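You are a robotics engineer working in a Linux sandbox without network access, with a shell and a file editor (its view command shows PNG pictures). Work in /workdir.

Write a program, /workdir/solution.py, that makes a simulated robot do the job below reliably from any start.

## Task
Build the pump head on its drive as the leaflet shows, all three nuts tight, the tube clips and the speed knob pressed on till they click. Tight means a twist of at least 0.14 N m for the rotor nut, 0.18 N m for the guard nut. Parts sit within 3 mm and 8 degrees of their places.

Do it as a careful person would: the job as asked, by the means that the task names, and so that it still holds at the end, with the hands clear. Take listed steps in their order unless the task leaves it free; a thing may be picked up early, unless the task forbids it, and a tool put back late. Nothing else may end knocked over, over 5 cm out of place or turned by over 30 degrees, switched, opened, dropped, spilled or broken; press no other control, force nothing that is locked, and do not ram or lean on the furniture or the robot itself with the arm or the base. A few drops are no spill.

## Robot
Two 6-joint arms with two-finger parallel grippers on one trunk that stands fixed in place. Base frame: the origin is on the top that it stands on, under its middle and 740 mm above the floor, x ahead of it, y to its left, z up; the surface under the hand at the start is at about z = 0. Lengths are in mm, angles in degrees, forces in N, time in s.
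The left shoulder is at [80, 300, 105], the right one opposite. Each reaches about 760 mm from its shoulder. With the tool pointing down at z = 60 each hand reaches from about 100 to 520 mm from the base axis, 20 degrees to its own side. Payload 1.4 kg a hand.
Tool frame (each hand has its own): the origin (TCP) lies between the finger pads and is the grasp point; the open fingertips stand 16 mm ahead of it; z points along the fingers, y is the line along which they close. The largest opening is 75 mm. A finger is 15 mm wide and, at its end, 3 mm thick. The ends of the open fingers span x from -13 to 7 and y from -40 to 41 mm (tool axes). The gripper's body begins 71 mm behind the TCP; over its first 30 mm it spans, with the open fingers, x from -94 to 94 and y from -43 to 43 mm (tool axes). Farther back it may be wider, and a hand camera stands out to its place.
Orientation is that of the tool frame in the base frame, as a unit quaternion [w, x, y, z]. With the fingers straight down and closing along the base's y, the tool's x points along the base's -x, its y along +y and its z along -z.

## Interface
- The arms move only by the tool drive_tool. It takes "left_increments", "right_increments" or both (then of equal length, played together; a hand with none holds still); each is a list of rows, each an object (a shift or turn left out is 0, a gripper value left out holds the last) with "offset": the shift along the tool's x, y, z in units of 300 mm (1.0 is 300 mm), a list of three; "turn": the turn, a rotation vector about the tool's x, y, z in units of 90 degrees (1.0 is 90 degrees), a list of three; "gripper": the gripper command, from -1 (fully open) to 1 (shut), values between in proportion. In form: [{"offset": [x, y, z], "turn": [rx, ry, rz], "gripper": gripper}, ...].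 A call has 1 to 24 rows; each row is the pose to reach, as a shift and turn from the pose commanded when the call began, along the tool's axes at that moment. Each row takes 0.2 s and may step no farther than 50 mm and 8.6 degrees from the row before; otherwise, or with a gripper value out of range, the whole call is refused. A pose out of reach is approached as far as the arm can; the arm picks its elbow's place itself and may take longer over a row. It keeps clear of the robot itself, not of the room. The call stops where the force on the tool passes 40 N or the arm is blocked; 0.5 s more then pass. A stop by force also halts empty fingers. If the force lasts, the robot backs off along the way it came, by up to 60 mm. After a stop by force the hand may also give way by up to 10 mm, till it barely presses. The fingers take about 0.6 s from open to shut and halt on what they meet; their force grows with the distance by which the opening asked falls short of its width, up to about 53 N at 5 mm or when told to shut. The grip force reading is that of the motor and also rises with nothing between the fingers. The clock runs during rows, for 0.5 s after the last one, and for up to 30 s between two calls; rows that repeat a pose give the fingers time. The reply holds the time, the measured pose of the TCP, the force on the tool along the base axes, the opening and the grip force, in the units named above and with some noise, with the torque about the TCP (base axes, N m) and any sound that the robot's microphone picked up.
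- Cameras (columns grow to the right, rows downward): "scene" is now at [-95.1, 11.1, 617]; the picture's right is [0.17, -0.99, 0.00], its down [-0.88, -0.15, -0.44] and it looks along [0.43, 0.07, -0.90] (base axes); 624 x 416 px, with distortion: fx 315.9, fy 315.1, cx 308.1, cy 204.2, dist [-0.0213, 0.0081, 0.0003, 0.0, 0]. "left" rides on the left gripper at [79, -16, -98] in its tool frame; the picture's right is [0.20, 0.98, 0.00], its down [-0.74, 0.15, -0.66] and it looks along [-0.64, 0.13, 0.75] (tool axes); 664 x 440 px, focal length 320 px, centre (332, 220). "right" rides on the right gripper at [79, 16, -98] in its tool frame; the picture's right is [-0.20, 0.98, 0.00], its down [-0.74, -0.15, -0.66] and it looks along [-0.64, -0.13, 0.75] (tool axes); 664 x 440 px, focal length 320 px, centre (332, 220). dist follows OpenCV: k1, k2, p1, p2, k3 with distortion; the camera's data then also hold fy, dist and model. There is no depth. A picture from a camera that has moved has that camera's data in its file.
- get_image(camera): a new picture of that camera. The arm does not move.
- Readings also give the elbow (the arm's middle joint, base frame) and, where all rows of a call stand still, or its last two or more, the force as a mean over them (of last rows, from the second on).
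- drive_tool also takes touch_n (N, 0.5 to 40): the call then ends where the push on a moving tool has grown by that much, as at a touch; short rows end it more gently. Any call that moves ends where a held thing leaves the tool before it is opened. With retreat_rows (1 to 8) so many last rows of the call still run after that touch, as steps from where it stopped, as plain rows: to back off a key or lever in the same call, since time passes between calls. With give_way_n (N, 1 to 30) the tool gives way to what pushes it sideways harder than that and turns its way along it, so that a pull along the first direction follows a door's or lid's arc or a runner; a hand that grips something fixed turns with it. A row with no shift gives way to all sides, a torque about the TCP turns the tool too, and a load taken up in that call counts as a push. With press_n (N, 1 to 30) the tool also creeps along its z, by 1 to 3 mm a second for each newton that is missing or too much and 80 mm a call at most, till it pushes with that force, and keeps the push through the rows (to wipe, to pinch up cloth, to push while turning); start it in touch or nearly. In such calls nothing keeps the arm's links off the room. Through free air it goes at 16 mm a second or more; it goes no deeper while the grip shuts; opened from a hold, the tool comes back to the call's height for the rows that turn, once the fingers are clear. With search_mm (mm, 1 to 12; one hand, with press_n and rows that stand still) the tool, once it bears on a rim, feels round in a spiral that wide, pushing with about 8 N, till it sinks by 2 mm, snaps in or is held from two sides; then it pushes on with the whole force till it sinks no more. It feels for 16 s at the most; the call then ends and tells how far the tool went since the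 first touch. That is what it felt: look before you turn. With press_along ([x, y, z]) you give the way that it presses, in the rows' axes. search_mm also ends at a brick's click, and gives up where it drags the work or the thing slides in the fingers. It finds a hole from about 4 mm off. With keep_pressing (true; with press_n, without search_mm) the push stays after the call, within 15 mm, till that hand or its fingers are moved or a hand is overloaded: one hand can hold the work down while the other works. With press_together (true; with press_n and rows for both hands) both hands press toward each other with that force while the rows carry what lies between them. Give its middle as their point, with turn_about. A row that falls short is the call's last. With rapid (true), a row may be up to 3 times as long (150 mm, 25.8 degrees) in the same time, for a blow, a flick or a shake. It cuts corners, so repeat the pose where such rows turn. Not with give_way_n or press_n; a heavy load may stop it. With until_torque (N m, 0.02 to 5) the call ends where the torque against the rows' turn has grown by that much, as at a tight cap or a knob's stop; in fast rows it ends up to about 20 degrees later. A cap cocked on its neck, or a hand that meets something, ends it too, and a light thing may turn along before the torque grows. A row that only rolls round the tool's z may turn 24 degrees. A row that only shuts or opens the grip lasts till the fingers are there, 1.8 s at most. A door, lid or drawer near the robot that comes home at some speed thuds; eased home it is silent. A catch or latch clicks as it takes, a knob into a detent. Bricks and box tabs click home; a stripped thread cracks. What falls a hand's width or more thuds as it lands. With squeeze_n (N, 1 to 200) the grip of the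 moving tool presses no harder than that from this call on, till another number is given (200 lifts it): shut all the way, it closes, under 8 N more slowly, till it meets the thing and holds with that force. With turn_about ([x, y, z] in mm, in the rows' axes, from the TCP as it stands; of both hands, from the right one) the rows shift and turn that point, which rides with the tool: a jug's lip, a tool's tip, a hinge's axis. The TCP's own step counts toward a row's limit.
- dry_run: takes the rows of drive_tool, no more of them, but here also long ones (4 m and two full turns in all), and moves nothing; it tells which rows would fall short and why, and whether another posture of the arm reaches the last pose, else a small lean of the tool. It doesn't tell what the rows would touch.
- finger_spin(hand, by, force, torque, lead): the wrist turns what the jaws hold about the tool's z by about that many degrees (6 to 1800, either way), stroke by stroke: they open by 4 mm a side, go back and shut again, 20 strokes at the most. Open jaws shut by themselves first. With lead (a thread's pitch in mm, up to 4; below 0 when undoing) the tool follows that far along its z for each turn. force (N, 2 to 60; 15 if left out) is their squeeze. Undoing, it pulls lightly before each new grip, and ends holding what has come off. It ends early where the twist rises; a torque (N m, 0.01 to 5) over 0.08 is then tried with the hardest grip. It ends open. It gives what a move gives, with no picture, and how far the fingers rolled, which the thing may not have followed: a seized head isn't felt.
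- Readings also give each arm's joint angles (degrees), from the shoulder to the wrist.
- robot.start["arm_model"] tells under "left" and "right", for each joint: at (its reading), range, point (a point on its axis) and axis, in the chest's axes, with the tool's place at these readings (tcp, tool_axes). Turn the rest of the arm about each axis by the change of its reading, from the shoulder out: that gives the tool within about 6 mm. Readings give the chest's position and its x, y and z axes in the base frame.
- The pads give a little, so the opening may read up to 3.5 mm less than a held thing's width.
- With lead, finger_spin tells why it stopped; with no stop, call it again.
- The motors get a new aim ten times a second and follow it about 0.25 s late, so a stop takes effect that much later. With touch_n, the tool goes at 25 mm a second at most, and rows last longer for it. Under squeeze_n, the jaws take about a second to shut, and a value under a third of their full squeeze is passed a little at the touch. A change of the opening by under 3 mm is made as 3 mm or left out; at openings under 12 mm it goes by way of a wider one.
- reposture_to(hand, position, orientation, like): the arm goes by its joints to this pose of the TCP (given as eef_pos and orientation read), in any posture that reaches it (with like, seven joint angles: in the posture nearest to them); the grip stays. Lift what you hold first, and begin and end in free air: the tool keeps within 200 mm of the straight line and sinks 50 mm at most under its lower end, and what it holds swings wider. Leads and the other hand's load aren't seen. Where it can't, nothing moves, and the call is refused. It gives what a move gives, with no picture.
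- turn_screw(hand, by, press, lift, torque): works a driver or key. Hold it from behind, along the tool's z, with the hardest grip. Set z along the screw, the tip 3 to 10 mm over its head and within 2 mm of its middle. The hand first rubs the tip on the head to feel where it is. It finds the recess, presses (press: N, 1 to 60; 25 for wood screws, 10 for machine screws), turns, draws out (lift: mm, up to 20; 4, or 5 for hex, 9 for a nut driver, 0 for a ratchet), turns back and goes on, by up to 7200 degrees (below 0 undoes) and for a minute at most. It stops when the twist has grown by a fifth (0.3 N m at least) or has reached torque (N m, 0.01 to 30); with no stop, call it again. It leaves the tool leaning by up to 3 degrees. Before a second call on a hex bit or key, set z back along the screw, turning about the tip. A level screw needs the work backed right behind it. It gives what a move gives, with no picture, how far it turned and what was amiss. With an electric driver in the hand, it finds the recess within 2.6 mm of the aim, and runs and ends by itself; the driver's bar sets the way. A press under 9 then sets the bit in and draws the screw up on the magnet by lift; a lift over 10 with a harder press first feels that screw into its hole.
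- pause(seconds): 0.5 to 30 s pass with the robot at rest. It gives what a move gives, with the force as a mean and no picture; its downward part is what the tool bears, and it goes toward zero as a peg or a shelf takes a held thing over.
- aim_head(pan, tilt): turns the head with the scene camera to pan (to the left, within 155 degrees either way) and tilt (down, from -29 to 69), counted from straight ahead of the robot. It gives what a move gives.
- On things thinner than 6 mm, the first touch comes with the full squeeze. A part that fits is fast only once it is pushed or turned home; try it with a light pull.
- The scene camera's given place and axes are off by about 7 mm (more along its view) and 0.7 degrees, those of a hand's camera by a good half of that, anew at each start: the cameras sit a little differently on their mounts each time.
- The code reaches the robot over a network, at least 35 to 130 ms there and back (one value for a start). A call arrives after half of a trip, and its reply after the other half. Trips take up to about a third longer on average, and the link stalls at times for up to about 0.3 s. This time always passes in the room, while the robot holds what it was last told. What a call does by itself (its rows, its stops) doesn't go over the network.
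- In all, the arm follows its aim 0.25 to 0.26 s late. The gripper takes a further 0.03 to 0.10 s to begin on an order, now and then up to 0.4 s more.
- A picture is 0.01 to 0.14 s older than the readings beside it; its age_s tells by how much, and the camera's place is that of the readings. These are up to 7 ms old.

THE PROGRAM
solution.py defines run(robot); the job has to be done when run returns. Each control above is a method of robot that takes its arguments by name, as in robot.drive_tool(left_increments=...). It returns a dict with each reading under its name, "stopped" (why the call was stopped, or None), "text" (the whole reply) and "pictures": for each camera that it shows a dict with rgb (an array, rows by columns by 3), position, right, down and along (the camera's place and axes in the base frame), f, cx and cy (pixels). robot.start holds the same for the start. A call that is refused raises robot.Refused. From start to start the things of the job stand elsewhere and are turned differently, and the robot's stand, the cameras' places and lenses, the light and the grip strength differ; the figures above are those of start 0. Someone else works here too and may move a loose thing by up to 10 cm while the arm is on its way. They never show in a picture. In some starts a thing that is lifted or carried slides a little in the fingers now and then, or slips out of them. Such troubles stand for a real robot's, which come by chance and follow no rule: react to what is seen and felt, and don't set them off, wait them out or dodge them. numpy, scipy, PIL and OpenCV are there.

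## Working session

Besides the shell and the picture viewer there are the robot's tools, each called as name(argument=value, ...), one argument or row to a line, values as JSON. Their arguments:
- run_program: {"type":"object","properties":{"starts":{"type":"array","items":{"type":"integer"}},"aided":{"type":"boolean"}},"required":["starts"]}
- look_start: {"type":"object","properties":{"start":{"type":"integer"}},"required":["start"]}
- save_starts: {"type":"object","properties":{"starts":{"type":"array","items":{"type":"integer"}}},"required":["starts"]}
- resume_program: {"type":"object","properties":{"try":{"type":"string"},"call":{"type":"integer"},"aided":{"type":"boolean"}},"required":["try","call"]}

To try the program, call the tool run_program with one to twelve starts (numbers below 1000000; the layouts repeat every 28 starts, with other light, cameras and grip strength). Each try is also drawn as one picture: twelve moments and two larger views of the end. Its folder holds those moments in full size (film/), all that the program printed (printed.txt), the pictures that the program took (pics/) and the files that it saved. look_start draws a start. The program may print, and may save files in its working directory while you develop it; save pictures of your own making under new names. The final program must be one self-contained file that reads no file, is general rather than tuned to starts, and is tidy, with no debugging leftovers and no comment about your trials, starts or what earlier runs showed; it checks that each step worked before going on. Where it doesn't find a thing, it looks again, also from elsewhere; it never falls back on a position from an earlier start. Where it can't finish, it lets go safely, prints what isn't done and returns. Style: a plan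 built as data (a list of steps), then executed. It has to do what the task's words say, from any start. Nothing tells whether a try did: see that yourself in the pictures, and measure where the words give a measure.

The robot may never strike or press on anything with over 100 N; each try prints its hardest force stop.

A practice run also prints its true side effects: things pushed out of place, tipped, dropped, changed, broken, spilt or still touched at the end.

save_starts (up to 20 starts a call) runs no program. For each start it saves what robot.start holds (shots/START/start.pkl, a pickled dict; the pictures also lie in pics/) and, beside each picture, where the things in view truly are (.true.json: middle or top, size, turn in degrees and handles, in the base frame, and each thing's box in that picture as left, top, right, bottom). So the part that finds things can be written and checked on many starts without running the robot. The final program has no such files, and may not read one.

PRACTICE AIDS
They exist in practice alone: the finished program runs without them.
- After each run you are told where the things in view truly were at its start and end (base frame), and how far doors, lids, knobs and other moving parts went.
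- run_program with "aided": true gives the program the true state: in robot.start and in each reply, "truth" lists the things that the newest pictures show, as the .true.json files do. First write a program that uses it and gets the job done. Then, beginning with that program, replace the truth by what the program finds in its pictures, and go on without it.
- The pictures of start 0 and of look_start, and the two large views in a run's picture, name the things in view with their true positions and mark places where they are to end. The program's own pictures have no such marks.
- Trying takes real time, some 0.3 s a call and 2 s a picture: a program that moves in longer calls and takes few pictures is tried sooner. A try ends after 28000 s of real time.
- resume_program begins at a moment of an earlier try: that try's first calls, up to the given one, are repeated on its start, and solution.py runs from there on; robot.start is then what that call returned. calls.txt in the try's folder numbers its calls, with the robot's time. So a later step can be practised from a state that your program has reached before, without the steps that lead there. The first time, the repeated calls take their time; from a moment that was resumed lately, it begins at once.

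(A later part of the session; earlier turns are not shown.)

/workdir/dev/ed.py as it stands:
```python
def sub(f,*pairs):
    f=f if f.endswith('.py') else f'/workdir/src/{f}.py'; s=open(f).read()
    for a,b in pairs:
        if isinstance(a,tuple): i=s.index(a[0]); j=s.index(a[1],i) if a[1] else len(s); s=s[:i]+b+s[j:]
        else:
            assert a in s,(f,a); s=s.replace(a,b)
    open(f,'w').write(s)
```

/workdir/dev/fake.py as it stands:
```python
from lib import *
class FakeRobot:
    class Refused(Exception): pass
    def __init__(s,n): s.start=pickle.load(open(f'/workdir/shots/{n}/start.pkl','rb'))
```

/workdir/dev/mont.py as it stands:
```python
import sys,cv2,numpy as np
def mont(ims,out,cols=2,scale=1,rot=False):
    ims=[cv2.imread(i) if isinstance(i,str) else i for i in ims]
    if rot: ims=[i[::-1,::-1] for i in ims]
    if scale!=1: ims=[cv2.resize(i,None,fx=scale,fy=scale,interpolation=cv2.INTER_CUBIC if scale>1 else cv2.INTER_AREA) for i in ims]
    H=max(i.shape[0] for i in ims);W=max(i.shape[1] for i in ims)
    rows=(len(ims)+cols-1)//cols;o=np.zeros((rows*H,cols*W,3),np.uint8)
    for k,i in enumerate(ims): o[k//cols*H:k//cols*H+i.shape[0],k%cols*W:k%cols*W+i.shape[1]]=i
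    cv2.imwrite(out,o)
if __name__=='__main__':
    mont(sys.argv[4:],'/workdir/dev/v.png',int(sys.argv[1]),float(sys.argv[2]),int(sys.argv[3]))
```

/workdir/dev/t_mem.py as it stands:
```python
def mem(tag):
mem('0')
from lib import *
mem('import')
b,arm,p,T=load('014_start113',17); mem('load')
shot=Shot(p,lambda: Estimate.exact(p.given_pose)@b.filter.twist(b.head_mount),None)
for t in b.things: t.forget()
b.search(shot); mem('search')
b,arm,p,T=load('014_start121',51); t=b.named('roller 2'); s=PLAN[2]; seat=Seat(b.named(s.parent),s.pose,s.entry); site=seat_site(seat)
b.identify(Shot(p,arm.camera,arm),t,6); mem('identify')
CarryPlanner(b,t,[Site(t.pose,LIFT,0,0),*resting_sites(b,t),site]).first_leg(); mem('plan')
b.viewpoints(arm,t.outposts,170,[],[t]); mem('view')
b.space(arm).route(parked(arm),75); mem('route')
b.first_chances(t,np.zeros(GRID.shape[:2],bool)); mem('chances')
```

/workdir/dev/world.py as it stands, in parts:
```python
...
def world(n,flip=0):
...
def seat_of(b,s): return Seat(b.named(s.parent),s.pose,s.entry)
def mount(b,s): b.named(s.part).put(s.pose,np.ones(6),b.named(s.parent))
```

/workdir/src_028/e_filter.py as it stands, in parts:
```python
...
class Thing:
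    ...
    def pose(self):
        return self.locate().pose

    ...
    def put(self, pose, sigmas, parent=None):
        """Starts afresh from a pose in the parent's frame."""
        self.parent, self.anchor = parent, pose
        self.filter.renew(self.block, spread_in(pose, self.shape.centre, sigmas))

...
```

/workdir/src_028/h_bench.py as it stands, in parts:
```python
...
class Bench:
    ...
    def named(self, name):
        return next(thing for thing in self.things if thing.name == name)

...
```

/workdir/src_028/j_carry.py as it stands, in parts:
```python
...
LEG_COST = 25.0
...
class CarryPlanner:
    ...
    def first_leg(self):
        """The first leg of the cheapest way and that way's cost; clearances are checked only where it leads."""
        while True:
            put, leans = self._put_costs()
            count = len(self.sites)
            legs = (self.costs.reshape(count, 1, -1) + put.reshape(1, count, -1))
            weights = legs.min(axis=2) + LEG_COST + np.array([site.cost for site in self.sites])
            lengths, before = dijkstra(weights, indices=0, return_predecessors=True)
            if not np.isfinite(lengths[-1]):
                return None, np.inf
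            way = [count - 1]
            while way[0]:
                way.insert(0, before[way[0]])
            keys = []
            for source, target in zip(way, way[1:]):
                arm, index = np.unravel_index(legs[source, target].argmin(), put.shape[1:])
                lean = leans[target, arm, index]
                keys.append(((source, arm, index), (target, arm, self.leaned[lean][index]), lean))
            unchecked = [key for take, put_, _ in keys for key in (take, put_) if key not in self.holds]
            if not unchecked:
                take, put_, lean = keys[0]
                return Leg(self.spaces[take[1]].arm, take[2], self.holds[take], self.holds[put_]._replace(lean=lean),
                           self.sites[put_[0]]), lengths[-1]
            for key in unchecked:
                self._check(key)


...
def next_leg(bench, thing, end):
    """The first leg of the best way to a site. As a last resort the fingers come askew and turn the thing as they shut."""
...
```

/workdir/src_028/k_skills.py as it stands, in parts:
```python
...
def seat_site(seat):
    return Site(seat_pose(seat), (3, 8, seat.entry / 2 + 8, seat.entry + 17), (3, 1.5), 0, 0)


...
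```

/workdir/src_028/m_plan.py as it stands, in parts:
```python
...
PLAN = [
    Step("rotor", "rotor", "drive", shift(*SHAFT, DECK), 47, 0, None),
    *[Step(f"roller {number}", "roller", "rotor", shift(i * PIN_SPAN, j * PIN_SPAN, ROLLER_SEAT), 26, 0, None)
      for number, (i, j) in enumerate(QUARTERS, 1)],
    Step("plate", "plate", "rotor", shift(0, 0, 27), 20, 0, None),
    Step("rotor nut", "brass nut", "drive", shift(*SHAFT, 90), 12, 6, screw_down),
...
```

run_program(
  starts=[448,449,452,454,457,458,459,460,461,463,465,469],
)

```text
start 448: the program ran to its end; ended at 1774 s after 1119 calls; force stops 0; side effects: none; picture: runs/028_start448/film.png
truly, at the start (base frame, mm): pump drive middle [370.0, 55.0, 57.0], turned 92.0 degrees; pump rotor middle [252.0, 237.0, 17.0], turned 157.0 degrees; rotor plate middle [132.0, 216.0, 4.0], turned -118.0 degrees; tube track middle [414.0, 383.0, 19.0], turned 104.0 degrees; rotor guard middle [244.0, 78.0, 14.0], turned -89.0 degrees; roller middle [476.0, -36.0, 9.0], turned -14.0 degrees; roller middle [187.0, 105.0, 9.0], turned -10.0 degrees; roller middle [522.0, -191.0, 9.0], turned 89.0 degrees; roller middle [426.0, -160.0, 23.0], turned -41.0 degrees; rotor nut middle [343.0, -215.0, 22.0], turned 165.0 degrees; guard nut middle [206.0, -164.0, 8.0], turned 5.0 degrees; guard nut middle [420.0, -295.0, 8.0], turned -171.0 degrees; blue tube clip middle [216.0, -213.0, 8.0], turned 39.0 degrees; red tube clip middle [224.0, -76.0, 8.0], turned -7.0 degrees; speed knob middle [200.0, 6.0, 10.0], turned 170.0 degrees; collection tube middle [385.0, -365.0, 42.0], turned -90.0 degrees
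truly, at the end (base frame, mm): pump drive middle [370.0, 55.0, 57.0], turned 92.0 degrees; rotor plate middle [361.0, 28.0, 86.0], turned 93.0 degrees; tube track middle [352.0, 27.0, 74.0], turned 91.0 degrees; rotor guard middle [361.0, 28.0, 96.0], turned -89.0 degrees; rotor nut middle [361.0, 27.0, 99.0], turned -105.0 degrees; guard nut middle [362.0, -37.0, 108.0], turned -31.0 degrees; guard nut middle [359.0, 91.0, 108.0], turned 174.0 degrees; blue tube clip middle [423.0, 3.0, 72.0], turned -89.0 degrees; red tube clip middle [422.0, 55.0, 72.0], turned 91.0 degrees; speed knob middle [408.0, 141.0, 65.0], turned 139.0 degrees; collection tube middle [309.0, -365.0, 42.0], turned -90.0 degrees; collection tube middle [347.0, -365.0, 42.0], turned -90.0 degrees; manifold lid middle [243.0, -590.0, 15.0], turned -90.0 degrees; collection tube middle [385.0, -365.0, 42.0], turned -90.0 degrees; tube holder middle [385.0, -365.0, 17.0], turned -90.0 degrees; manifold tank middle [365.0, -600.0, 49.0], turned -90.0 degrees
rotor: done
roller 1: done
roller 2: done
roller 3: done
roller 4: done
plate: done
rotor nut: done
track: the track has moved
track: done
blue clip: done
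red clip: done
guard: done
guard nut 1: done
guard nut 2: done
knob: done
The pump head is built.

start 449: the program ran to its end; ended at 1552 s after 1026 calls; force stops 0; side effects: none; picture: runs/028_start449/film.png
truly, at the start (base frame, mm): pump drive middle [405.0, 67.0, 57.0], turned -90.0 degrees; pump rotor middle [347.0, 257.0, 17.0], turned -100.0 degrees; rotor plate middle [298.0, 383.0, 4.0], turned -97.0 degrees; tube track middle [486.0, 383.0, 19.0], turned 9.0 degrees; rotor guard middle [251.0, 102.0, 14.0], turned -85.0 degrees; roller middle [180.0, -122.0, 9.0], turned 126.0 degrees; roller middle [375.0, -306.0, 9.0], turned 164.0 degrees; roller middle [217.0, -13.0, 9.0], turned -92.0 degrees; roller middle [173.0, 23.0, 9.0], turned 55.0 degrees; rotor nut middle [159.0, -51.0, 8.0], turned -133.0 degrees; guard nut middle [258.0, -242.0, 8.0], turned -130.0 degrees; guard nut middle [265.0, -304.0, 8.0], turned 88.0 degrees; blue tube clip middle [456.0, -84.0, 8.0], turned 156.0 degrees; red tube clip middle [206.0, -296.0, 8.0], turned 54.0 degrees; speed knob middle [452.0, -211.0, 24.0], turned 91.0 degrees; collection tube middle [385.0, -365.0, 42.0], turned -90.0 degrees
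truly, at the end (base frame, mm): pump drive middle [405.0, 67.0, 57.0], turned -90.0 degrees; pump rotor middle [415.0, 94.0, 72.0], turned -92.0 degrees; rotor plate middle [415.0, 94.0, 86.0], turned -92.0 degrees; tube track middle [424.0, 94.0, 74.0], turned -90.0 degrees; rotor guard middle [415.0, 94.0, 96.0], turned -91.0 degrees; roller middle [398.0, 112.0, 72.0], turned 63.0 degrees; roller middle [397.0, 77.0, 72.0], turned 52.0 degrees; rotor nut middle [415.0, 95.0, 99.0], turned -13.0 degrees; guard nut middle [415.0, 31.0, 108.0], turned -157.0 degrees; guard nut middle [416.0, 159.0, 108.0], turned 166.0 degrees; blue tube clip middle [353.0, 121.0, 72.0], turned 89.0 degrees; red tube clip middle [353.0, 69.0, 72.0], turned 89.0 degrees; speed knob middle [364.0, -17.0, 65.0], turned 45.0 degrees; collection tube middle [309.0, -365.0, 42.0], turned -90.0 degrees; collection tube middle [347.0, -365.0, 42.0], turned -90.0 degrees; manifold lid middle [243.0, -590.0, 15.0], turned -90.0 degrees
rotor: done
roller 1: done
roller 2: done
roller 3: done
roller 4: done
plate: done
rotor nut: done
track: done
blue clip: done
red clip: done
guard: done
guard nut 1: done
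guard nut 2: done
knob: done
The pump head is built.

start 452: the program ran to its end; ended at 1609 s after 1010 calls; force stops 0; side effects: none; picture: runs/028_start452/film.png
truly, at the start (base frame, mm): pump drive middle [379.0, 76.0, 57.0], turned -87.0 degrees; pump rotor middle [344.0, 299.0, 17.0], turned 100.0 degrees; rotor plate middle [245.0, 269.0, 4.0], turned 103.0 degrees; tube track middle [398.0, 439.0, 19.0], turned 115.0 degrees; rotor guard middle [237.0, 87.0, 14.0], turned -92.0 degrees; roller middle [170.0, 7.0, 9.0], turned 165.0 degrees; roller middle [444.0, -76.0, 9.0], turned 132.0 degrees; roller middle [279.0, -72.0, 9.0], turned 12.0 degrees; roller middle [330.0, -139.0, 23.0], turned -42.0 degrees; rotor nut middle [504.0, -221.0, 8.0], turned 48.0 degrees; guard nut middle [217.0, -54.0, 8.0], turned 108.0 degrees; guard nut middle [351.0, -74.0, 8.0], turned 59.0 degrees; blue tube clip middle [169.0, -240.0, 8.0], turned -147.0 degrees; red tube clip middle [482.0, -289.0, 8.0], turned -63.0 degrees; speed knob middle [292.0, -309.0, 10.0], turned -108.0 degrees; collection tube middle [385.0, -365.0, 42.0], turned -90.0 degrees
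truly, at the end (base frame, mm): pump drive middle [379.0, 76.0, 57.0], turned -87.0 degrees; pump rotor middle [387.0, 103.0, 72.0], turned -177.0 degrees; rotor plate middle [387.0, 103.0, 86.0], turned -177.0 degrees; tube track middle [396.0, 104.0, 74.0], turned -87.0 degrees; rotor guard middle [387.0, 104.0, 96.0], turned -87.0 degrees; roller middle [371.0, 85.0, 72.0], turned 176.0 degrees; roller middle [368.0, 120.0, 72.0], turned -62.0 degrees; rotor nut middle [388.0, 104.0, 99.0], turned 152.0 degrees; guard nut middle [385.0, 168.0, 108.0], turned 141.0 degrees; guard nut middle [391.0, 40.0, 108.0], turned 14.0 degrees; blue tube clip middle [324.0, 127.0, 72.0], turned 93.0 degrees; red tube clip middle [327.0, 75.0, 72.0], turned 92.0 degrees; speed knob middle [343.0, -10.0, 65.0], turned 165.0 degrees; collection tube middle [309.0, -365.0, 42.0], turned -90.0 degrees; collection tube middle [347.0, -365.0, 42.0], turned -90.0 degrees; manifold lid middle [243.0, -590.0, 15.0], turned -90.0 degrees
rotor: done
roller 1: done
roller 2: done
roller 3: done
roller 4: done
plate: done
rotor nut: done
track: done
blue clip: done
red clip: done
guard: done
guard nut 1: done
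guard nut 2: done
knob: done
The pump head is built.

start 454: the program ran to its end; ended at 1919 s after 1287 calls; force stops 0; side effects: none; picture: runs/028_start454/film.png
truly, at the start (base frame, mm): pump drive middle [365.0, 73.0, 57.0], turned -90.0 degrees; pump rotor middle [377.0, 252.0, 17.0], turned 75.0 degrees; rotor plate middle [159.0, 140.0, 4.0], turned -1.0 degrees; tube track middle [309.0, 376.0, 19.0], turned 82.0 degrees; rotor guard middle [236.0, 83.0, 14.0], turned -90.0 degrees; roller middle [423.0, -142.0, 23.0], turned -53.0 degrees; roller middle [465.0, 103.0, 9.0], turned 124.0 degrees; roller middle [198.0, -183.0, 9.0], turned 58.0 degrees; roller middle [552.0, -178.0, 9.0], turned 32.0 degrees; rotor nut middle [209.0, -79.0, 8.0], turned -98.0 degrees; guard nut middle [331.0, -269.0, 8.0], turned -17.0 degrees; guard nut middle [414.0, -196.0, 22.0], turned 163.0 degrees; blue tube clip middle [451.0, -298.0, 8.0], turned 95.0 degrees; red tube clip middle [179.0, -28.0, 8.0], turned -154.0 degrees; speed knob middle [356.0, -133.0, 24.0], turned -172.0 degrees; collection tube middle [385.0, -365.0, 42.0], turned -90.0 degrees
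truly, at the end (base frame, mm): pump drive middle [365.0, 73.0, 57.0], turned -90.0 degrees; pump rotor middle [375.0, 100.0, 72.0], turned 86.0 degrees; rotor plate middle [375.0, 100.0, 86.0], turned 85.0 degrees; tube track middle [384.0, 100.0, 74.0], turned -90.0 degrees; rotor guard middle [375.0, 99.0, 96.0], turned -90.0 degrees; roller middle [356.0, 84.0, 72.0], turned -42.0 degrees; roller middle [391.0, 81.0, 72.0], turned 77.0 degrees; roller middle [359.0, 119.0, 72.0], turned 76.0 degrees; rotor nut middle [375.0, 100.0, 99.0], turned -54.0 degrees; guard nut middle [375.0, 164.0, 108.0], turned -70.0 degrees; guard nut middle [375.0, 36.0, 108.0], turned 179.0 degrees; blue tube clip middle [313.0, 126.0, 72.0], turned 88.0 degrees; red tube clip middle [313.0, 74.0, 72.0], turned 89.0 degrees; speed knob middle [325.0, -12.0, 65.0], turned 128.0 degrees; collection tube middle [309.0, -365.0, 42.0], turned -90.0 degrees; collection tube middle [347.0, -365.0, 42.0], turned -90.0 degrees
rotor: done
roller 1: done
roller 2: the roller 2 sits too badly in the fingers to reach its seat
roller 2: done
roller 3: done
roller 4: done
plate: done
rotor nut: done
track: done
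blue clip: done
red clip: done
guard: done
guard nut 1: done
guard nut 2: done
knob: done
The pump head is built.

start 457: the program ran to its end; ended at 1678 s after 1078 calls; force stops 0; side effects: none; picture: runs/028_start457/film.png
truly, at the start (base frame, mm): pump drive middle [365.0, 73.0, 57.0], turned -90.0 degrees; pump rotor middle [151.0, 154.0, 17.0], turned 96.0 degrees; rotor plate middle [365.0, 480.0, 4.0], turned 105.0 degrees; tube track middle [487.0, 438.0, 19.0], turned -112.0 degrees; rotor guard middle [198.0, 6.0, 14.0], turned -93.0 degrees; roller middle [276.0, -102.0, 9.0], turned 95.0 degrees; roller middle [378.0, -272.0, 9.0], turned 99.0 degrees; roller middle [439.0, -191.0, 23.0], turned 31.0 degrees; roller middle [191.0, -132.0, 9.0], turned 123.0 degrees; rotor nut middle [473.0, -3.0, 8.0], turned -21.0 degrees; guard nut middle [239.0, -163.0, 8.0], turned 159.0 degrees; guard nut middle [257.0, -255.0, 8.0], turned -74.0 degrees; blue tube clip middle [407.0, -72.0, 8.0], turned 118.0 degrees; red tube clip middle [323.0, -287.0, 8.0], turned 85.0 degrees; speed knob middle [502.0, -164.0, 10.0], turned -164.0 degrees; collection tube middle [385.0, -365.0, 42.0], turned -90.0 degrees
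truly, at the end (base frame, mm): pump drive middle [365.0, 73.0, 57.0], turned -90.0 degrees; pump rotor middle [375.0, 100.0, 72.0], turned 90.0 degrees; rotor plate middle [375.0, 100.0, 86.0], turned 90.0 degrees; tube track middle [384.0, 100.0, 74.0], turned -90.0 degrees; rotor guard middle [375.0, 100.0, 96.0], turned -90.0 degrees; roller middle [358.0, 82.0, 72.0], turned 8.0 degrees; roller middle [358.0, 117.0, 72.0], turned 76.0 degrees; rotor nut middle [375.0, 100.0, 99.0], turned -82.0 degrees; guard nut middle [375.0, 36.0, 108.0], turned -154.0 degrees; guard nut middle [375.0, 164.0, 108.0], turned -36.0 degrees; blue tube clip middle [313.0, 126.0, 72.0], turned 89.0 degrees; red tube clip middle [313.0, 74.0, 72.0], turned 88.0 degrees; speed knob middle [325.0, -12.0, 65.0], turned 165.0 degrees; collection tube middle [309.0, -365.0, 42.0], turned -90.0 degrees; manifold lid middle [243.0, -590.0, 15.0], turned -90.0 degrees; collection tube middle [347.0, -365.0, 42.0], turned -90.0 degrees
rotor: done
roller 1: done
roller 2: done
roller 3: done
roller 4: done
plate: done
rotor nut: done
track: done
blue clip: done
red clip: done
guard: done
guard nut 1: done
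guard nut 2: done
knob: done
The pump head is built.

start 458: the program ran to its end; ended at 1551 s after 974 calls; force stops 0; side effects: none; picture: runs/028_start458/film.png
truly, at the start (base frame, mm): pump drive middle [383.0, 51.0, 57.0], turned -90.0 degrees; pump rotor middle [281.0, 242.0, 17.0], turned 79.0 degrees; rotor plate middle [331.0, 319.0, 4.0], turned -79.0 degrees; tube track middle [603.0, 363.0, 19.0], turned 74.0 degrees; rotor guard middle [217.0, 61.0, 14.0], turned -82.0 degrees; roller middle [350.0, -191.0, 23.0], turned 92.0 degrees; roller middle [485.0, -270.0, 9.0], turned 138.0 degrees; roller middle [175.0, -116.0, 9.0], turned 163.0 degrees; roller middle [349.0, -88.0, 10.0], turned 0.0 degrees; rotor nut middle [164.0, 98.0, 8.0], turned 44.0 degrees; guard nut middle [264.0, -80.0, 8.0], turned 68.0 degrees; guard nut middle [325.0, -304.0, 8.0], turned -92.0 degrees; blue tube clip middle [245.0, -142.0, 8.0], turned 100.0 degrees; red tube clip middle [198.0, -202.0, 8.0], turned -136.0 degrees; speed knob middle [408.0, -117.0, 24.0], turned 111.0 degrees; collection tube middle [385.0, -365.0, 42.0], turned -90.0 degrees
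truly, at the end (base frame, mm): pump drive middle [383.0, 51.0, 57.0], turned -90.0 degrees; pump rotor middle [393.0, 78.0, 72.0], turned 179.0 degrees; rotor plate middle [393.0, 78.0, 86.0], turned -91.0 degrees; tube track middle [402.0, 78.0, 74.0], turned -90.0 degrees; rotor guard middle [393.0, 78.0, 96.0], turned -90.0 degrees; roller middle [376.0, 96.0, 72.0], turned 166.0 degrees; roller middle [375.0, 60.0, 72.0], turned 30.0 degrees; rotor nut middle [393.0, 78.0, 99.0], turned 160.0 degrees; guard nut middle [393.0, 14.0, 108.0], turned -32.0 degrees; guard nut middle [394.0, 142.0, 108.0], turned -113.0 degrees; blue tube clip middle [331.0, 104.0, 72.0], turned 89.0 degrees; red tube clip middle [331.0, 52.0, 72.0], turned 89.0 degrees; speed knob middle [343.0, -34.0, 65.0], turned 36.0 degrees; collection tube middle [309.0, -365.0, 42.0], turned -90.0 degrees; collection tube middle [347.0, -365.0, 42.0], turned -90.0 degrees; manifold lid middle [243.0, -590.0, 15.0], turned -90.0 degrees
rotor: done
roller 1: done
roller 2: done
roller 3: done
roller 4: done
plate: done
rotor nut: done
track: done
blue clip: done
red clip: done
guard: done
guard nut 1: done
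guard nut 2: done
knob: done
The pump head is built.

start 459: the program ran to its end; ended at 1672 s after 1089 calls; force stops 0; side effects: none; picture: runs/028_start459/film.png
truly, at the start (base frame, mm): pump drive middle [408.0, 74.0, 57.0], turned -86.0 degrees; pump rotor middle [212.0, 221.0, 17.0], turned -18.0 degrees; rotor plate middle [392.0, 264.0, 4.0], turned 168.0 degrees; tube track middle [370.0, 410.0, 19.0], turned 104.0 degrees; rotor guard middle [263.0, 79.0, 14.0], turned -90.0 degrees; roller middle [448.0, -185.0, 23.0], turned -43.0 degrees; roller middle [242.0, -285.0, 9.0], turned -101.0 degrees; roller middle [553.0, -177.0, 9.0], turned -13.0 degrees; roller middle [353.0, -234.0, 23.0], turned -97.0 degrees; rotor nut middle [288.0, -63.0, 8.0], turned -109.0 degrees; guard nut middle [466.0, -232.0, 13.0], turned 110.0 degrees; guard nut middle [337.0, -169.0, 22.0], turned -10.0 degrees; blue tube clip middle [174.0, -110.0, 8.0], turned 147.0 degrees; red tube clip middle [437.0, -78.0, 8.0], turned -80.0 degrees; speed knob middle [319.0, -288.0, 10.0], turned 96.0 degrees; collection tube middle [385.0, -365.0, 42.0], turned -90.0 degrees
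truly, at the end (base frame, mm): pump drive middle [408.0, 75.0, 57.0], turned -86.0 degrees; pump rotor middle [416.0, 103.0, 72.0], turned 92.0 degrees; rotor plate middle [415.0, 103.0, 86.0], turned 91.0 degrees; tube track middle [424.0, 103.0, 74.0], turned -86.0 degrees; rotor guard middle [415.0, 103.0, 96.0], turned -86.0 degrees; roller middle [434.0, 85.0, 72.0], turned -51.0 degrees; roller middle [398.0, 120.0, 72.0], turned -69.0 degrees; roller middle [399.0, 85.0, 72.0], turned -81.0 degrees; rotor nut middle [416.0, 103.0, 99.0], turned 146.0 degrees; guard nut middle [411.0, 167.0, 108.0], turned 60.0 degrees; guard nut middle [421.0, 39.0, 108.0], turned -58.0 degrees; blue tube clip middle [352.0, 124.0, 72.0], turned 93.0 degrees; red tube clip middle [356.0, 72.0, 72.0], turned 94.0 degrees; speed knob middle [375.0, -13.0, 65.0], turned 160.0 degrees; collection tube middle [309.0, -365.0, 42.0], turned -90.0 degrees; collection tube middle [347.0, -365.0, 42.0], turned -90.0 degrees
rotor: done
roller 1: done
roller 2: done
roller 3: done
roller 4: done
plate: done
rotor nut: done
track: done
blue clip: the blue clip has moved
blue clip: done
red clip: done
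guard: done
guard nut 1: done
guard nut 2: done
knob: done
The pump head is built.

start 460: the program did not end by itself; ended at 824 s after 514 calls; force stops 0; side effects: none; picture: runs/028_start460/film.png
truly, at the start (base frame, mm): pump drive middle [363.0, 32.0, 57.0], turned -85.0 degrees; pump rotor middle [175.0, 262.0, 17.0], turned 100.0 degrees; rotor plate middle [94.0, 22.0, 4.0], turned 22.0 degrees; tube track middle [543.0, 302.0, 19.0], turned -100.0 degrees; rotor guard middle [209.0, -9.0, 14.0], turned -80.0 degrees; roller middle [250.0, -393.0, 9.0], turned 30.0 degrees; roller middle [217.0, -152.0, 9.0], turned -49.0 degrees; roller middle [261.0, -167.0, 9.0], turned 4.0 degrees; roller middle [425.0, -367.0, 9.0], turned 26.0 degrees; rotor nut middle [356.0, -359.0, 13.0], turned 3.0 degrees; guard nut middle [237.0, -286.0, 8.0], turned -104.0 degrees; guard nut middle [264.0, -124.0, 8.0], turned -76.0 degrees; blue tube clip middle [351.0, -121.0, 8.0], turned 77.0 degrees; red tube clip middle [101.0, -99.0, 8.0], turned -85.0 degrees; speed knob middle [362.0, -249.0, 24.0], turned 175.0 degrees; peg board middle [385.0, -275.0, 11.0], turned -90.0 degrees
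truly, at the end (base frame, mm): pump drive middle [363.0, 32.0, 57.0], turned -85.0 degrees; pump rotor middle [371.0, 60.0, 72.0], turned -174.0 degrees; rotor plate middle [371.0, 60.0, 86.0], turned 96.0 degrees; tube track middle [379.0, 60.0, 74.0], turned -85.0 degrees; rotor guard middle [209.0, -9.0, 14.0], turned -80.0 degrees; roller middle [355.0, 40.0, 72.0], turned -118.0 degrees; roller middle [352.0, 76.0, 72.0], turned -6.0 degrees; roller middle [387.0, 79.0, 72.0], turned 137.0 degrees; rotor nut middle [371.0, 60.0, 99.0], turned 87.0 degrees; guard nut middle [237.0, -286.0, 8.0], turned -104.0 degrees; guard nut middle [264.0, -124.0, 8.0], turned -76.0 degrees; blue tube clip middle [351.0, -121.0, 8.0], turned 77.0 degrees; red tube clip middle [101.0, -99.0, 8.0], turned -85.0 degrees; speed knob middle [362.0, -249.0, 24.0], turned 175.0 degrees; peg board middle [385.0, -275.0, 11.0], turned -90.0 degrees; guard rest middle [209.0, -9.0, 5.0], turned -80.0 degrees
rotor: done
roller 1: done
roller 2: done
roller 3: done
roller 4: done
plate: done
rotor nut: done
track: done

start 461: the program ran to its end; ended at 1954 s after 1172 calls; force stops 0; side effects: none; picture: runs/028_start461/film.png
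truly, at the start (base frame, mm): pump drive middle [355.0, -50.0, 57.0], turned 93.0 degrees; pump rotor middle [369.0, 168.0, 17.0], turned -99.0 degrees; rotor plate middle [182.0, 132.0, 4.0], turned -108.0 degrees; tube track middle [515.0, 300.0, 19.0], turned 46.0 degrees; rotor guard middle [232.0, -20.0, 14.0], turned -90.0 degrees; roller middle [190.0, -75.0, 9.0], turned -110.0 degrees; roller middle [181.0, 61.0, 9.0], turned -140.0 degrees; roller middle [400.0, -194.0, 9.0], turned 14.0 degrees; roller middle [197.0, -257.0, 9.0], turned 102.0 degrees; rotor nut middle [184.0, -20.0, 8.0], turned -76.0 degrees; guard nut middle [418.0, -353.0, 12.0], turned 124.0 degrees; guard nut middle [254.0, -228.0, 8.0], turned -96.0 degrees; blue tube clip middle [293.0, -396.0, 8.0], turned 158.0 degrees; red tube clip middle [556.0, -334.0, 8.0], turned -177.0 degrees; speed knob middle [279.0, -316.0, 13.0], turned 114.0 degrees; peg board middle [385.0, -275.0, 11.0], turned -90.0 degrees
truly, at the end (base frame, mm): pump drive middle [355.0, -50.0, 57.0], turned 93.0 degrees; rotor plate middle [347.0, -78.0, 86.0], turned -177.0 degrees; tube track middle [337.0, -78.0, 74.0], turned 93.0 degrees; rotor guard middle [347.0, -78.0, 96.0], turned -87.0 degrees; roller middle [330.0, -96.0, 72.0], turned -51.0 degrees; rotor nut middle [346.0, -78.0, 99.0], turned 147.0 degrees; guard nut middle [343.0, -14.0, 108.0], turned 145.0 degrees; guard nut middle [350.0, -141.0, 108.0], turned -178.0 degrees; blue tube clip middle [410.0, -100.0, 72.0], turned -88.0 degrees; red tube clip middle [407.0, -48.0, 72.0], turned -88.0 degrees; speed knob middle [391.0, 37.0, 65.0], turned -83.0 degrees; collection tube middle [309.0, -465.0, 42.0], turned -90.0 degrees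; collection tube middle [347.0, -465.0, 42.0], turned -90.0 degrees; collection tube middle [385.0, -465.0, 42.0], turned -90.0 degrees; tube holder middle [385.0, -465.0, 17.0], turned -90.0 degrees; collection tube middle [423.0, -465.0, 42.0], turned -90.0 degrees
rotor: done
roller 1: done
roller 2: done
roller 3: done
roller 4: done
plate: done
rotor nut: done
track: done
blue clip: done
red clip: done
guard: done
guard nut 1: done
guard nut 2: done
knob: done
The pump head is built.

start 463: the program ran to its end; ended at 1579 s after 999 calls; force stops 0; side effects: none; picture: runs/028_start463/film.png
truly, at the start (base frame, mm): pump drive middle [373.0, 81.0, 57.0], turned -101.0 degrees; pump rotor middle [160.0, 234.0, 17.0], turned 106.0 degrees; rotor plate middle [122.0, 78.0, 4.0], turned 102.0 degrees; tube track middle [326.0, 393.0, 19.0], turned -106.0 degrees; rotor guard middle [225.0, 102.0, 14.0], turned -92.0 degrees; roller middle [461.0, -284.0, 9.0], turned -65.0 degrees; roller middle [208.0, -185.0, 9.0], turned 140.0 degrees; roller middle [260.0, -155.0, 9.0], turned -174.0 degrees; roller middle [321.0, -305.0, 9.0], turned 65.0 degrees; rotor nut middle [391.0, -299.0, 8.0], turned -117.0 degrees; guard nut middle [232.0, -263.0, 8.0], turned 15.0 degrees; guard nut middle [225.0, -88.0, 8.0], turned -134.0 degrees; blue tube clip middle [539.0, -185.0, 8.0], turned 52.0 degrees; red tube clip middle [106.0, -20.0, 8.0], turned 74.0 degrees; speed knob middle [379.0, -204.0, 24.0], turned 168.0 degrees; collection tube middle [385.0, -365.0, 42.0], turned -90.0 degrees
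truly, at the end (base frame, mm): pump drive middle [373.0, 81.0, 57.0], turned -101.0 degrees; pump rotor middle [388.0, 106.0, 72.0], turned 165.0 degrees; rotor plate middle [388.0, 106.0, 86.0], turned 165.0 degrees; tube track middle [397.0, 104.0, 74.0], turned -101.0 degrees; rotor guard middle [388.0, 106.0, 96.0], turned -101.0 degrees; roller middle [376.0, 128.0, 72.0], turned -76.0 degrees; roller middle [367.0, 93.0, 72.0], turned -98.0 degrees; rotor nut middle [388.0, 106.0, 99.0], turned -6.0 degrees; guard nut middle [400.0, 169.0, 108.0], turned -45.0 degrees; guard nut middle [376.0, 43.0, 108.0], turned 111.0 degrees; blue tube clip middle [332.0, 143.0, 72.0], turned 79.0 degrees; red tube clip middle [323.0, 92.0, 72.0], turned 79.0 degrees; speed knob middle [318.0, 5.0, 65.0], turned 142.0 degrees; collection tube middle [309.0, -365.0, 42.0], turned -90.0 degrees; manifold lid middle [243.0, -590.0, 15.0], turned -90.0 degrees; collection tube middle [347.0, -365.0, 42.0], turned -90.0 degrees
rotor: done
roller 1: done
roller 2: done
roller 3: done
roller 4: done
plate: done
rotor nut: done
track: done
blue clip: done
red clip: done
guard: done
guard nut 1: done
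guard nut 2: done
knob: done
The pump head is built.

start 465: the program ran to its end; ended at 1675 s after 1065 calls; force stops 0; side effects: none; picture: runs/028_start465/film.png
truly, at the start (base frame, mm): pump drive middle [396.0, 110.0, 57.0], turned -80.0 degrees; pump rotor middle [317.0, 504.0, 17.0], turned -22.0 degrees; rotor plate middle [228.0, 359.0, 4.0], turned 103.0 degrees; tube track middle [527.0, 416.0, 19.0], turned -24.0 degrees; rotor guard middle [210.0, 52.0, 14.0], turned -92.0 degrees; roller middle [288.0, 85.0, 9.0], turned -7.0 degrees; roller middle [214.0, 48.0, 13.0], turned 113.0 degrees; roller middle [276.0, -87.0, 9.0], turned -153.0 degrees; roller middle [473.0, -268.0, 10.0], turned -1.0 degrees; rotor nut middle [347.0, -280.0, 8.0], turned -13.0 degrees; guard nut middle [405.0, -261.0, 8.0], turned 114.0 degrees; guard nut middle [212.0, -224.0, 8.0], turned -40.0 degrees; blue tube clip middle [579.0, -177.0, 8.0], turned 13.0 degrees; red tube clip middle [158.0, -157.0, 8.0], turned -107.0 degrees; speed knob middle [232.0, -161.0, 10.0], turned 104.0 degrees; collection tube middle [385.0, -365.0, 42.0], turned -90.0 degrees
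truly, at the end (base frame, mm): pump drive middle [396.0, 110.0, 57.0], turned -80.0 degrees; pump rotor middle [401.0, 139.0, 72.0], turned -81.0 degrees; rotor plate middle [401.0, 138.0, 86.0], turned -172.0 degrees; tube track middle [410.0, 140.0, 74.0], turned -80.0 degrees; rotor guard middle [402.0, 139.0, 96.0], turned -80.0 degrees; roller middle [381.0, 153.0, 72.0], turned 65.0 degrees; roller middle [387.0, 118.0, 72.0], turned 117.0 degrees; rotor nut middle [401.0, 139.0, 99.0], turned 133.0 degrees; guard nut middle [412.0, 76.0, 108.0], turned -172.0 degrees; guard nut middle [391.0, 202.0, 108.0], turned 10.0 degrees; blue tube clip middle [336.0, 154.0, 72.0], turned 98.0 degrees; red tube clip middle [345.0, 103.0, 72.0], turned 100.0 degrees; speed knob middle [371.0, 20.0, 65.0], turned 66.0 degrees; collection tube middle [309.0, -365.0, 42.0], turned -90.0 degrees; collection tube middle [347.0, -365.0, 42.0], turned -90.0 degrees; manifold lid middle [243.0, -590.0, 15.0], turned -90.0 degrees
rotor: done
roller 1: done
roller 2: done
roller 3: done
roller 4: done
plate: done
rotor nut: done
track: done
blue clip: done
red clip: done
guard: done
guard nut 1: done
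guard nut 2: done
knob: done
The pump head is built.

start 469: the program ran to its end; ended at 1774 s after 1104 calls; force stops 0; side effects: none; picture: runs/028_start469/film.png
truly, at the start (base frame, mm): pump drive middle [384.0, 140.0, 57.0], turned 74.0 degrees; pump rotor middle [168.0, 321.0, 17.0], turned 98.0 degrees; tube track middle [483.0, 398.0, 19.0], turned -25.0 degrees; rotor guard middle [236.0, 125.0, 14.0], turned -90.0 degrees; roller middle [362.0, -175.0, 23.0], turned 64.0 degrees; roller middle [288.0, -306.0, 9.0], turned -56.0 degrees; roller middle [465.0, -262.0, 10.0], turned -3.0 degrees; roller middle [335.0, -96.0, 9.0], turned -164.0 degrees; rotor nut middle [245.0, -24.0, 8.0], turned 126.0 degrees; guard nut middle [206.0, -126.0, 8.0], turned -38.0 degrees; guard nut middle [411.0, -276.0, 8.0], turned 18.0 degrees; blue tube clip middle [612.0, -179.0, 8.0], turned -54.0 degrees; red tube clip middle [247.0, -209.0, 8.0], turned -38.0 degrees; speed knob middle [519.0, -245.0, 10.0], turned 134.0 degrees; collection tube middle [385.0, -365.0, 42.0], turned -90.0 degrees; collection tube middle [423.0, -365.0, 42.0], turned -90.0 degrees
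truly, at the end (base frame, mm): pump drive middle [384.0, 140.0, 57.0], turned 74.0 degrees; rotor plate middle [367.0, 116.0, 86.0], turned -108.0 degrees; tube track middle [358.0, 119.0, 74.0], turned 74.0 degrees; rotor guard middle [366.0, 116.0, 96.0], turned -106.0 degrees; roller middle [355.0, 138.0, 72.0], turned 46.0 degrees; rotor nut middle [367.0, 116.0, 99.0], turned 157.0 degrees; guard nut middle [349.0, 55.0, 108.0], turned -132.0 degrees; guard nut middle [384.0, 178.0, 108.0], turned 18.0 degrees; blue tube clip middle [419.0, 74.0, 72.0], turned 74.0 degrees; red tube clip middle [433.0, 124.0, 72.0], turned -106.0 degrees; speed knob middle [445.0, 210.0, 65.0], turned 73.0 degrees; collection tube middle [309.0, -365.0, 42.0], turned -90.0 degrees; collection tube middle [347.0, -365.0, 42.0], turned -90.0 degrees; manifold lid middle [243.0, -590.0, 15.0], turned -90.0 degrees; collection tube middle [385.0, -365.0, 42.0], turned -90.0 degrees; tube holder middle [385.0, -365.0, 17.0], turned -90.0 degrees
rotor: done
roller 1: done
roller 2: done
roller 3: done
roller 4: done
plate: done
rotor nut: done
track: done
blue clip: done
red clip: done
guard: done
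guard nut 1: done
guard nut 2: done
knob: done
The pump head is built.
```

```bash
cd /workdir; sed -n 1,60p src/d_vision.py; sed -n 60,135p src/b_shape.py; grep -n lru_cache src/*.py; for r in runs/028_*; do echo $r $(stat -c %y $r/film.png $r | tail -1 | cut -c12-19); done
```

```text
# ---------------------------------------------------------------- matching shapes to pictures

Outline = namedtuple("Outline", "points pixels normals weights motion share")
Match = namedtuple("Match", "pose quality weakest information pull share")
BINS = 8
EDGE_NOISE = 0.9
DIRECTIONS = circle_points(0, 0, 0, 1, np.arange(0, 180, 15))[:, :2].T


def sample_image(image, pixels):
    pixels = np.asarray(pixels, np.float32)
    return cv2.remap(image, pixels, None, cv2.INTER_LINEAR, borderMode=cv2.BORDER_REPLICATE)


class Picture:
    """One picture. Poses and solids given to it are in its camera's frame."""

    def __init__(self, data):
        self.rgb = np.asarray(data["rgb"], np.float32)
        self.size = np.array(self.rgb.shape[1::-1])
        self.focal = np.array([data["f"], data.get("fy", data["f"])])
        self.middle = np.array([data["cx"], data["cy"]])
        self.distortion = np.array(data.get("dist", [0, 0]), float)[:2]
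        axes = Rotation.from_matrix(np.array([data["right"], data["down"], data["along"]]).T).as_matrix()
        self.given_pose = frame(axes, data["position"])
        smooth = cv2.GaussianBlur(self.rgb, (0, 0), 0.6)
        self.slopes = [cv2.Scharr(smooth, -1, *order, scale=1 / (32 * np.sqrt(3))) for order in ((1, 0), (0, 1))]
        self.grain = max(1.5, 2.2 * np.percentile(norm(np.concatenate(self.slopes, axis=2), axis=2), 35))
        self._maps = {}

    def project(self, points):
        flat = points[..., :2] / np.maximum(points[..., 2:], 1)
        square = np.minimum(np.sum(flat ** 2, axis=-1, keepdims=True), 3)
        return flat * (1 + square * (self.distortion[0] + square * self.distortion[1])) * self.focal + self.middle

    def shows(self, points, border=3):
        pixels = self.project(points)
        return (points[..., 2] > 20) & np.all((pixels > border) & (pixels < self.size - 1 - border), axis=-1)

    def outline(self, shape, pose, blockers, limit=900):
        """The visible edge samples of a shape, and how they move in the picture as the shape is twisted."""
        eye = inv(pose)[:3, 3]
        points, tangents, weights = shape.edges(eye)
        slant = norm(np.cross(tangents, unit(points - eye)), axis=1)
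        chosen = np.flatnonzero((weights > 0) & (slant > 0.2))
        chosen = chosen[::len(chosen) // (2 * limit) + 1]
        chosen = chosen[~hidden(eye, points[chosen], shape.solids, -0.25)]
        whole = weights[chosen].sum()
        seen = apply(pose, points[chosen])
        chosen = chosen[self.shows(seen) & ~hidden(np.zeros(3), seen, blockers, 0.6)]
        points, tangents, weights = points[chosen], tangents[chosen], weights[chosen]
        pixels = self.project(apply(pose, points))
        steps = [np.eye(3)[i] + 0 * points for i in range(3)] + [np.radians(np.cross(axis, points)) for axis in np.eye(3)]
        motion = (self.project(apply(pose, points + 0.01 * np.array(steps + [tangents]))) - pixels) / 0.01
        normals = unit(motion[6])[:, ::-1] * (1, -1)
        length = np.minimum(norm(motion[6], axis=1) * shape.spacing / 2, 1)
        return Outline(points, pixels, normals, weights * length, motion[:6], weights.sum() / max(whole, 1e-9))

    @property
    def centre(self):
        return (self.corners.min(axis=0) + self.corners.max(axis=0)) / 2

    @property
    def radius(self):
        return norm(self.corners - self.centre, axis=1).max()

    def _along(self, start, end):
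        start, end = np.asarray(start, float), np.asarray(end, float)
        count = int(np.clip(norm(end - start) / self.spacing, 3, 40))
        shares = (np.arange(count)[:, None] + 1) / (count + 1)
        return start + (end - start) * shares, np.tile(unit(end - start), (count, 1))

    def _crease(self, points, tangents, weight):
        self.creases = np.concatenate([self.creases, np.c_[points, tangents, np.full(len(points), weight)]])
        return self

    def line(self, start, end, weight=1.0):
        return self._crease(*self._along(start, end), weight)

    def circle(self, x, y, z, radius, weight=1.0, arc=(0, 360)):
        count = int(np.clip(np.radians(arc[1] - arc[0]) * radius / self.spacing, 12, 90))
        angles = arc[0] + (arc[1] - arc[0]) * (np.arange(count) + 0.5) / count
        return self._crease(circle_points(x, y, z, radius, angles), circle_points(0, 0, 0, 1, angles + 90), weight)

    def rectangle(self, x, y, z, width, depth, weight=1.0):
        corners = [(x + i * width / 2, y + j * depth / 2, z) for i, j in ((-1, -1), (1, -1), (1, 1), (-1, 1))]
        for i in range(4):
            self.line(corners[i - 1], corners[i], weight)
        return self

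    def rounding(self, start, end, radius, facing=(0, 0, 0), spread=180, weight=1.0):
        """A round surface about an axis, whose outline shows where its normal is within spread of facing."""
        points, tangents = self._along(start, end)
        rest = np.r_[weight, radius, unit(np.array(facing, float)), np.cos(np.radians(spread))]
        self.rounds = np.concatenate([self.rounds, np.c_[points, tangents, np.tile(rest, (len(points), 1))]])
        return self

    def block(self, x, y, width, depth, foot, top):
        return self.solid(np.array(list(itertools.product(
            (x - width / 2, x + width / 2), (y - depth / 2, y + depth / 2), (foot, top)))))

    def box(self, x, y, width, depth, foot, top, weight=1.0, foot_weight=0.4):
        self.block(x, y, width, depth, foot, top)
        self.rectangle(x, y, top, width, depth, weight).rectangle(x, y, foot, width, depth, foot_weight)
        for i, j in itertools.product((-0.5, 0.5), repeat=2):
            self.line((x + i * width, y + j * depth, foot), (x + i * width, y + j * depth, top), weight)
        return self

    def column(self, x, y, radius, foot, top):
        angles = np.arange(12) * 30.0
        return self.solid(np.concatenate([circle_points(x, y, z, radius, angles) for z in (foot, top)]))

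    def rod(self, x, y, radius, foot, top, weight=1.0):
        return self.column(x, y, radius, foot, top).rounding((x, y, foot), (x, y, top), radius, weight=weight)

    def bored(self, top, through):
        """Notes a hole along the z axis, from the foot on."""
        self.ends = ((0, -1, True), (top, 1, through))
        return self

    def edges(self, eye):
        """Points, tangents and weights of the edges and outlines for an eye given in the shape's frame."""
        centres, tangents, weights, radii, facing, limit = np.split(self.rounds, (3, 6, 7, 8, 11), axis=1)
        toward = eye - centres
        toward -= tangents * np.sum(toward * tangents, axis=1, keepdims=True)
        sine = radii / np.maximum(norm(toward, axis=1, keepdims=True), radii)
        across = np.cross(tangents, unit(toward)) * np.sqrt(1 - sine ** 2)
        samples = [self.creases]
        for side in (1, -1):
            normals = unit(toward) * sine + side * across
            shows = np.sum(normals * facing, axis=1, keepdims=True) >= limit
            samples.append(np.c_[centres + radii * normals, tangents, weights * shows])
        samples = np.concatenate(samples)
        return samples[:, :3], samples[:, 3:6], samples[:, 6]
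src/a_geometry.py:10:from functools import lru_cache
src/c_models.py:209:@lru_cache(maxsize=64)
src/da_survey.py:138:        edges = lru_cache(maxsize=120)(self.edges)
runs/028_start448 21:41:44
runs/028_start449 21:36:12
runs/028_start452 21:36:36
runs/028_start454 21:45:29
runs/028_start457 21:38:48
runs/028_start458 21:36:34
runs/028_start459 21:38:49
runs/028_start460 21:09:25
runs/028_start461 21:46:09
runs/028_start463 21:36:10
runs/028_start465 21:39:21
runs/028_start469 21:39:07
```

```bash
cd /workdir/dev; cat > t_cmp.py <<'EOF'
from world import *
import lib,tracemalloc; lib.note=lambda *a:print(a[1],end=' ')
for n in (12,21):
    b=world(n)
    for s in PLAN:
        t=b.named(s.part)
        if 'clip' in s.part:
            t0=time.time(); leg=next_leg(b,t,seat_site(seat_of(b,s))); print(n,s.part,leg.arm.hand,leg.grasp,leg.site.pose[:3,3].round(),round(time.time()-t0,1))
        mount(b,s)
import resource; print(resource.getrusage(0).ru_maxrss//1024)
EOF
export OMP_NUM_THREADS=1; python t_cmp.py
cat > e51.py <<'EOF'
from ed import sub
sub('j_carry',
 ('''            legs = (self.costs.reshape(count, 1, -1) + put.reshape(1, count, -1))
            weights = legs.min(axis=2) + LEG_COST + np.array([site.cost for site in self.sites])
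''','''            weights = np.array([(take + put).min(axis=(1, 2)) for take in self.costs])
            weights += LEG_COST + np.array([site.cost for site in self.sites])
'''),
 ('''            count = len(self.sites)
''',''),
 ("way = [count - 1]","way = [len(self.sites) - 1]"),
 ("np.unravel_index(legs[source, target].argmin(), put.shape[1:])","np.unravel_index((self.costs[source] + put[target]).argmin(), put.shape[1:])"))
EOF
python e51.py; python t_cmp.py; python t_mem.py
```

```text
78.0 12 blue clip right 199 [116. 104.   8.] 19.8
78.0 12 red clip right 163 [ 116. -104.    8.] 23.7
130.0 21 blue clip right 243 [243. -36.   8.] 9.7
99.0 21 red clip right 715 [243. -36.  10.] 16.5
574
78.0 12 blue clip right 199 [116. 104.   8.] 10.2
78.0 12 red clip right 163 [ 116. -104.    8.] 17.4
130.0 21 blue clip right 243 [243. -36.   8.] 8.1
99.0 21 red clip right 715 [243. -36.  10.] 13.1
149
python (12, 12)
loaded (91, 91)
world (97, 125)
rotor 154 4 peak 1 (99, 125) 0.9
roller 1 360 48 peak 14 (100, 125) 2.6
rotor nut 360 24 peak 11 (111, 125) 10.0
blue clip 1008 2 peak 38 (113, 147) 18.0
red clip 1008 2 peak 38 (113, 147) 33.9
knob 360 24 peak 14 (115, 147) 1.2
search [35, 123] (179, 233)
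search [12, 24] (186, 233)
identify [48, 58] (186, 233)
viewpoints [48, 63] (186, 233)
```

```bash
cd /workdir; python - <<'EOF'
import glob,cv2,numpy as np
def sheet(run,lo,hi,out,w=220):
    P=sorted(glob.glob(f'runs/{run}/pics/*.png'),key=lambda p:int(p.split('/')[-1].split('_')[0]))
    P=[p for p in P if lo<=int(p.split('/')[-1].split('_')[0])<=hi][:36]
    ims=[]
    for p in P:
        i=cv2.imread(p); i=i if 'scene' in p else i[::-1,::-1]; i=cv2.resize(i,(w,w*2//3),interpolation=cv2.INTER_AREA); cv2.putText(i,p.split('/')[-1][:5],(2,14),0,.5,(0,0,255),2); ims.append(i)
    ims+=[0*ims[0]]*(-len(ims)%6)
    cv2.imwrite(out,np.vstack([np.hstack(ims[i:i+6]) for i in range(0,len(ims),6)]))
sheet('028_start448',500,660,'/tmp/a.png'); sheet('028_start454',140,330,'/tmp/b.png')
EOF
```

```text
(no output)
```

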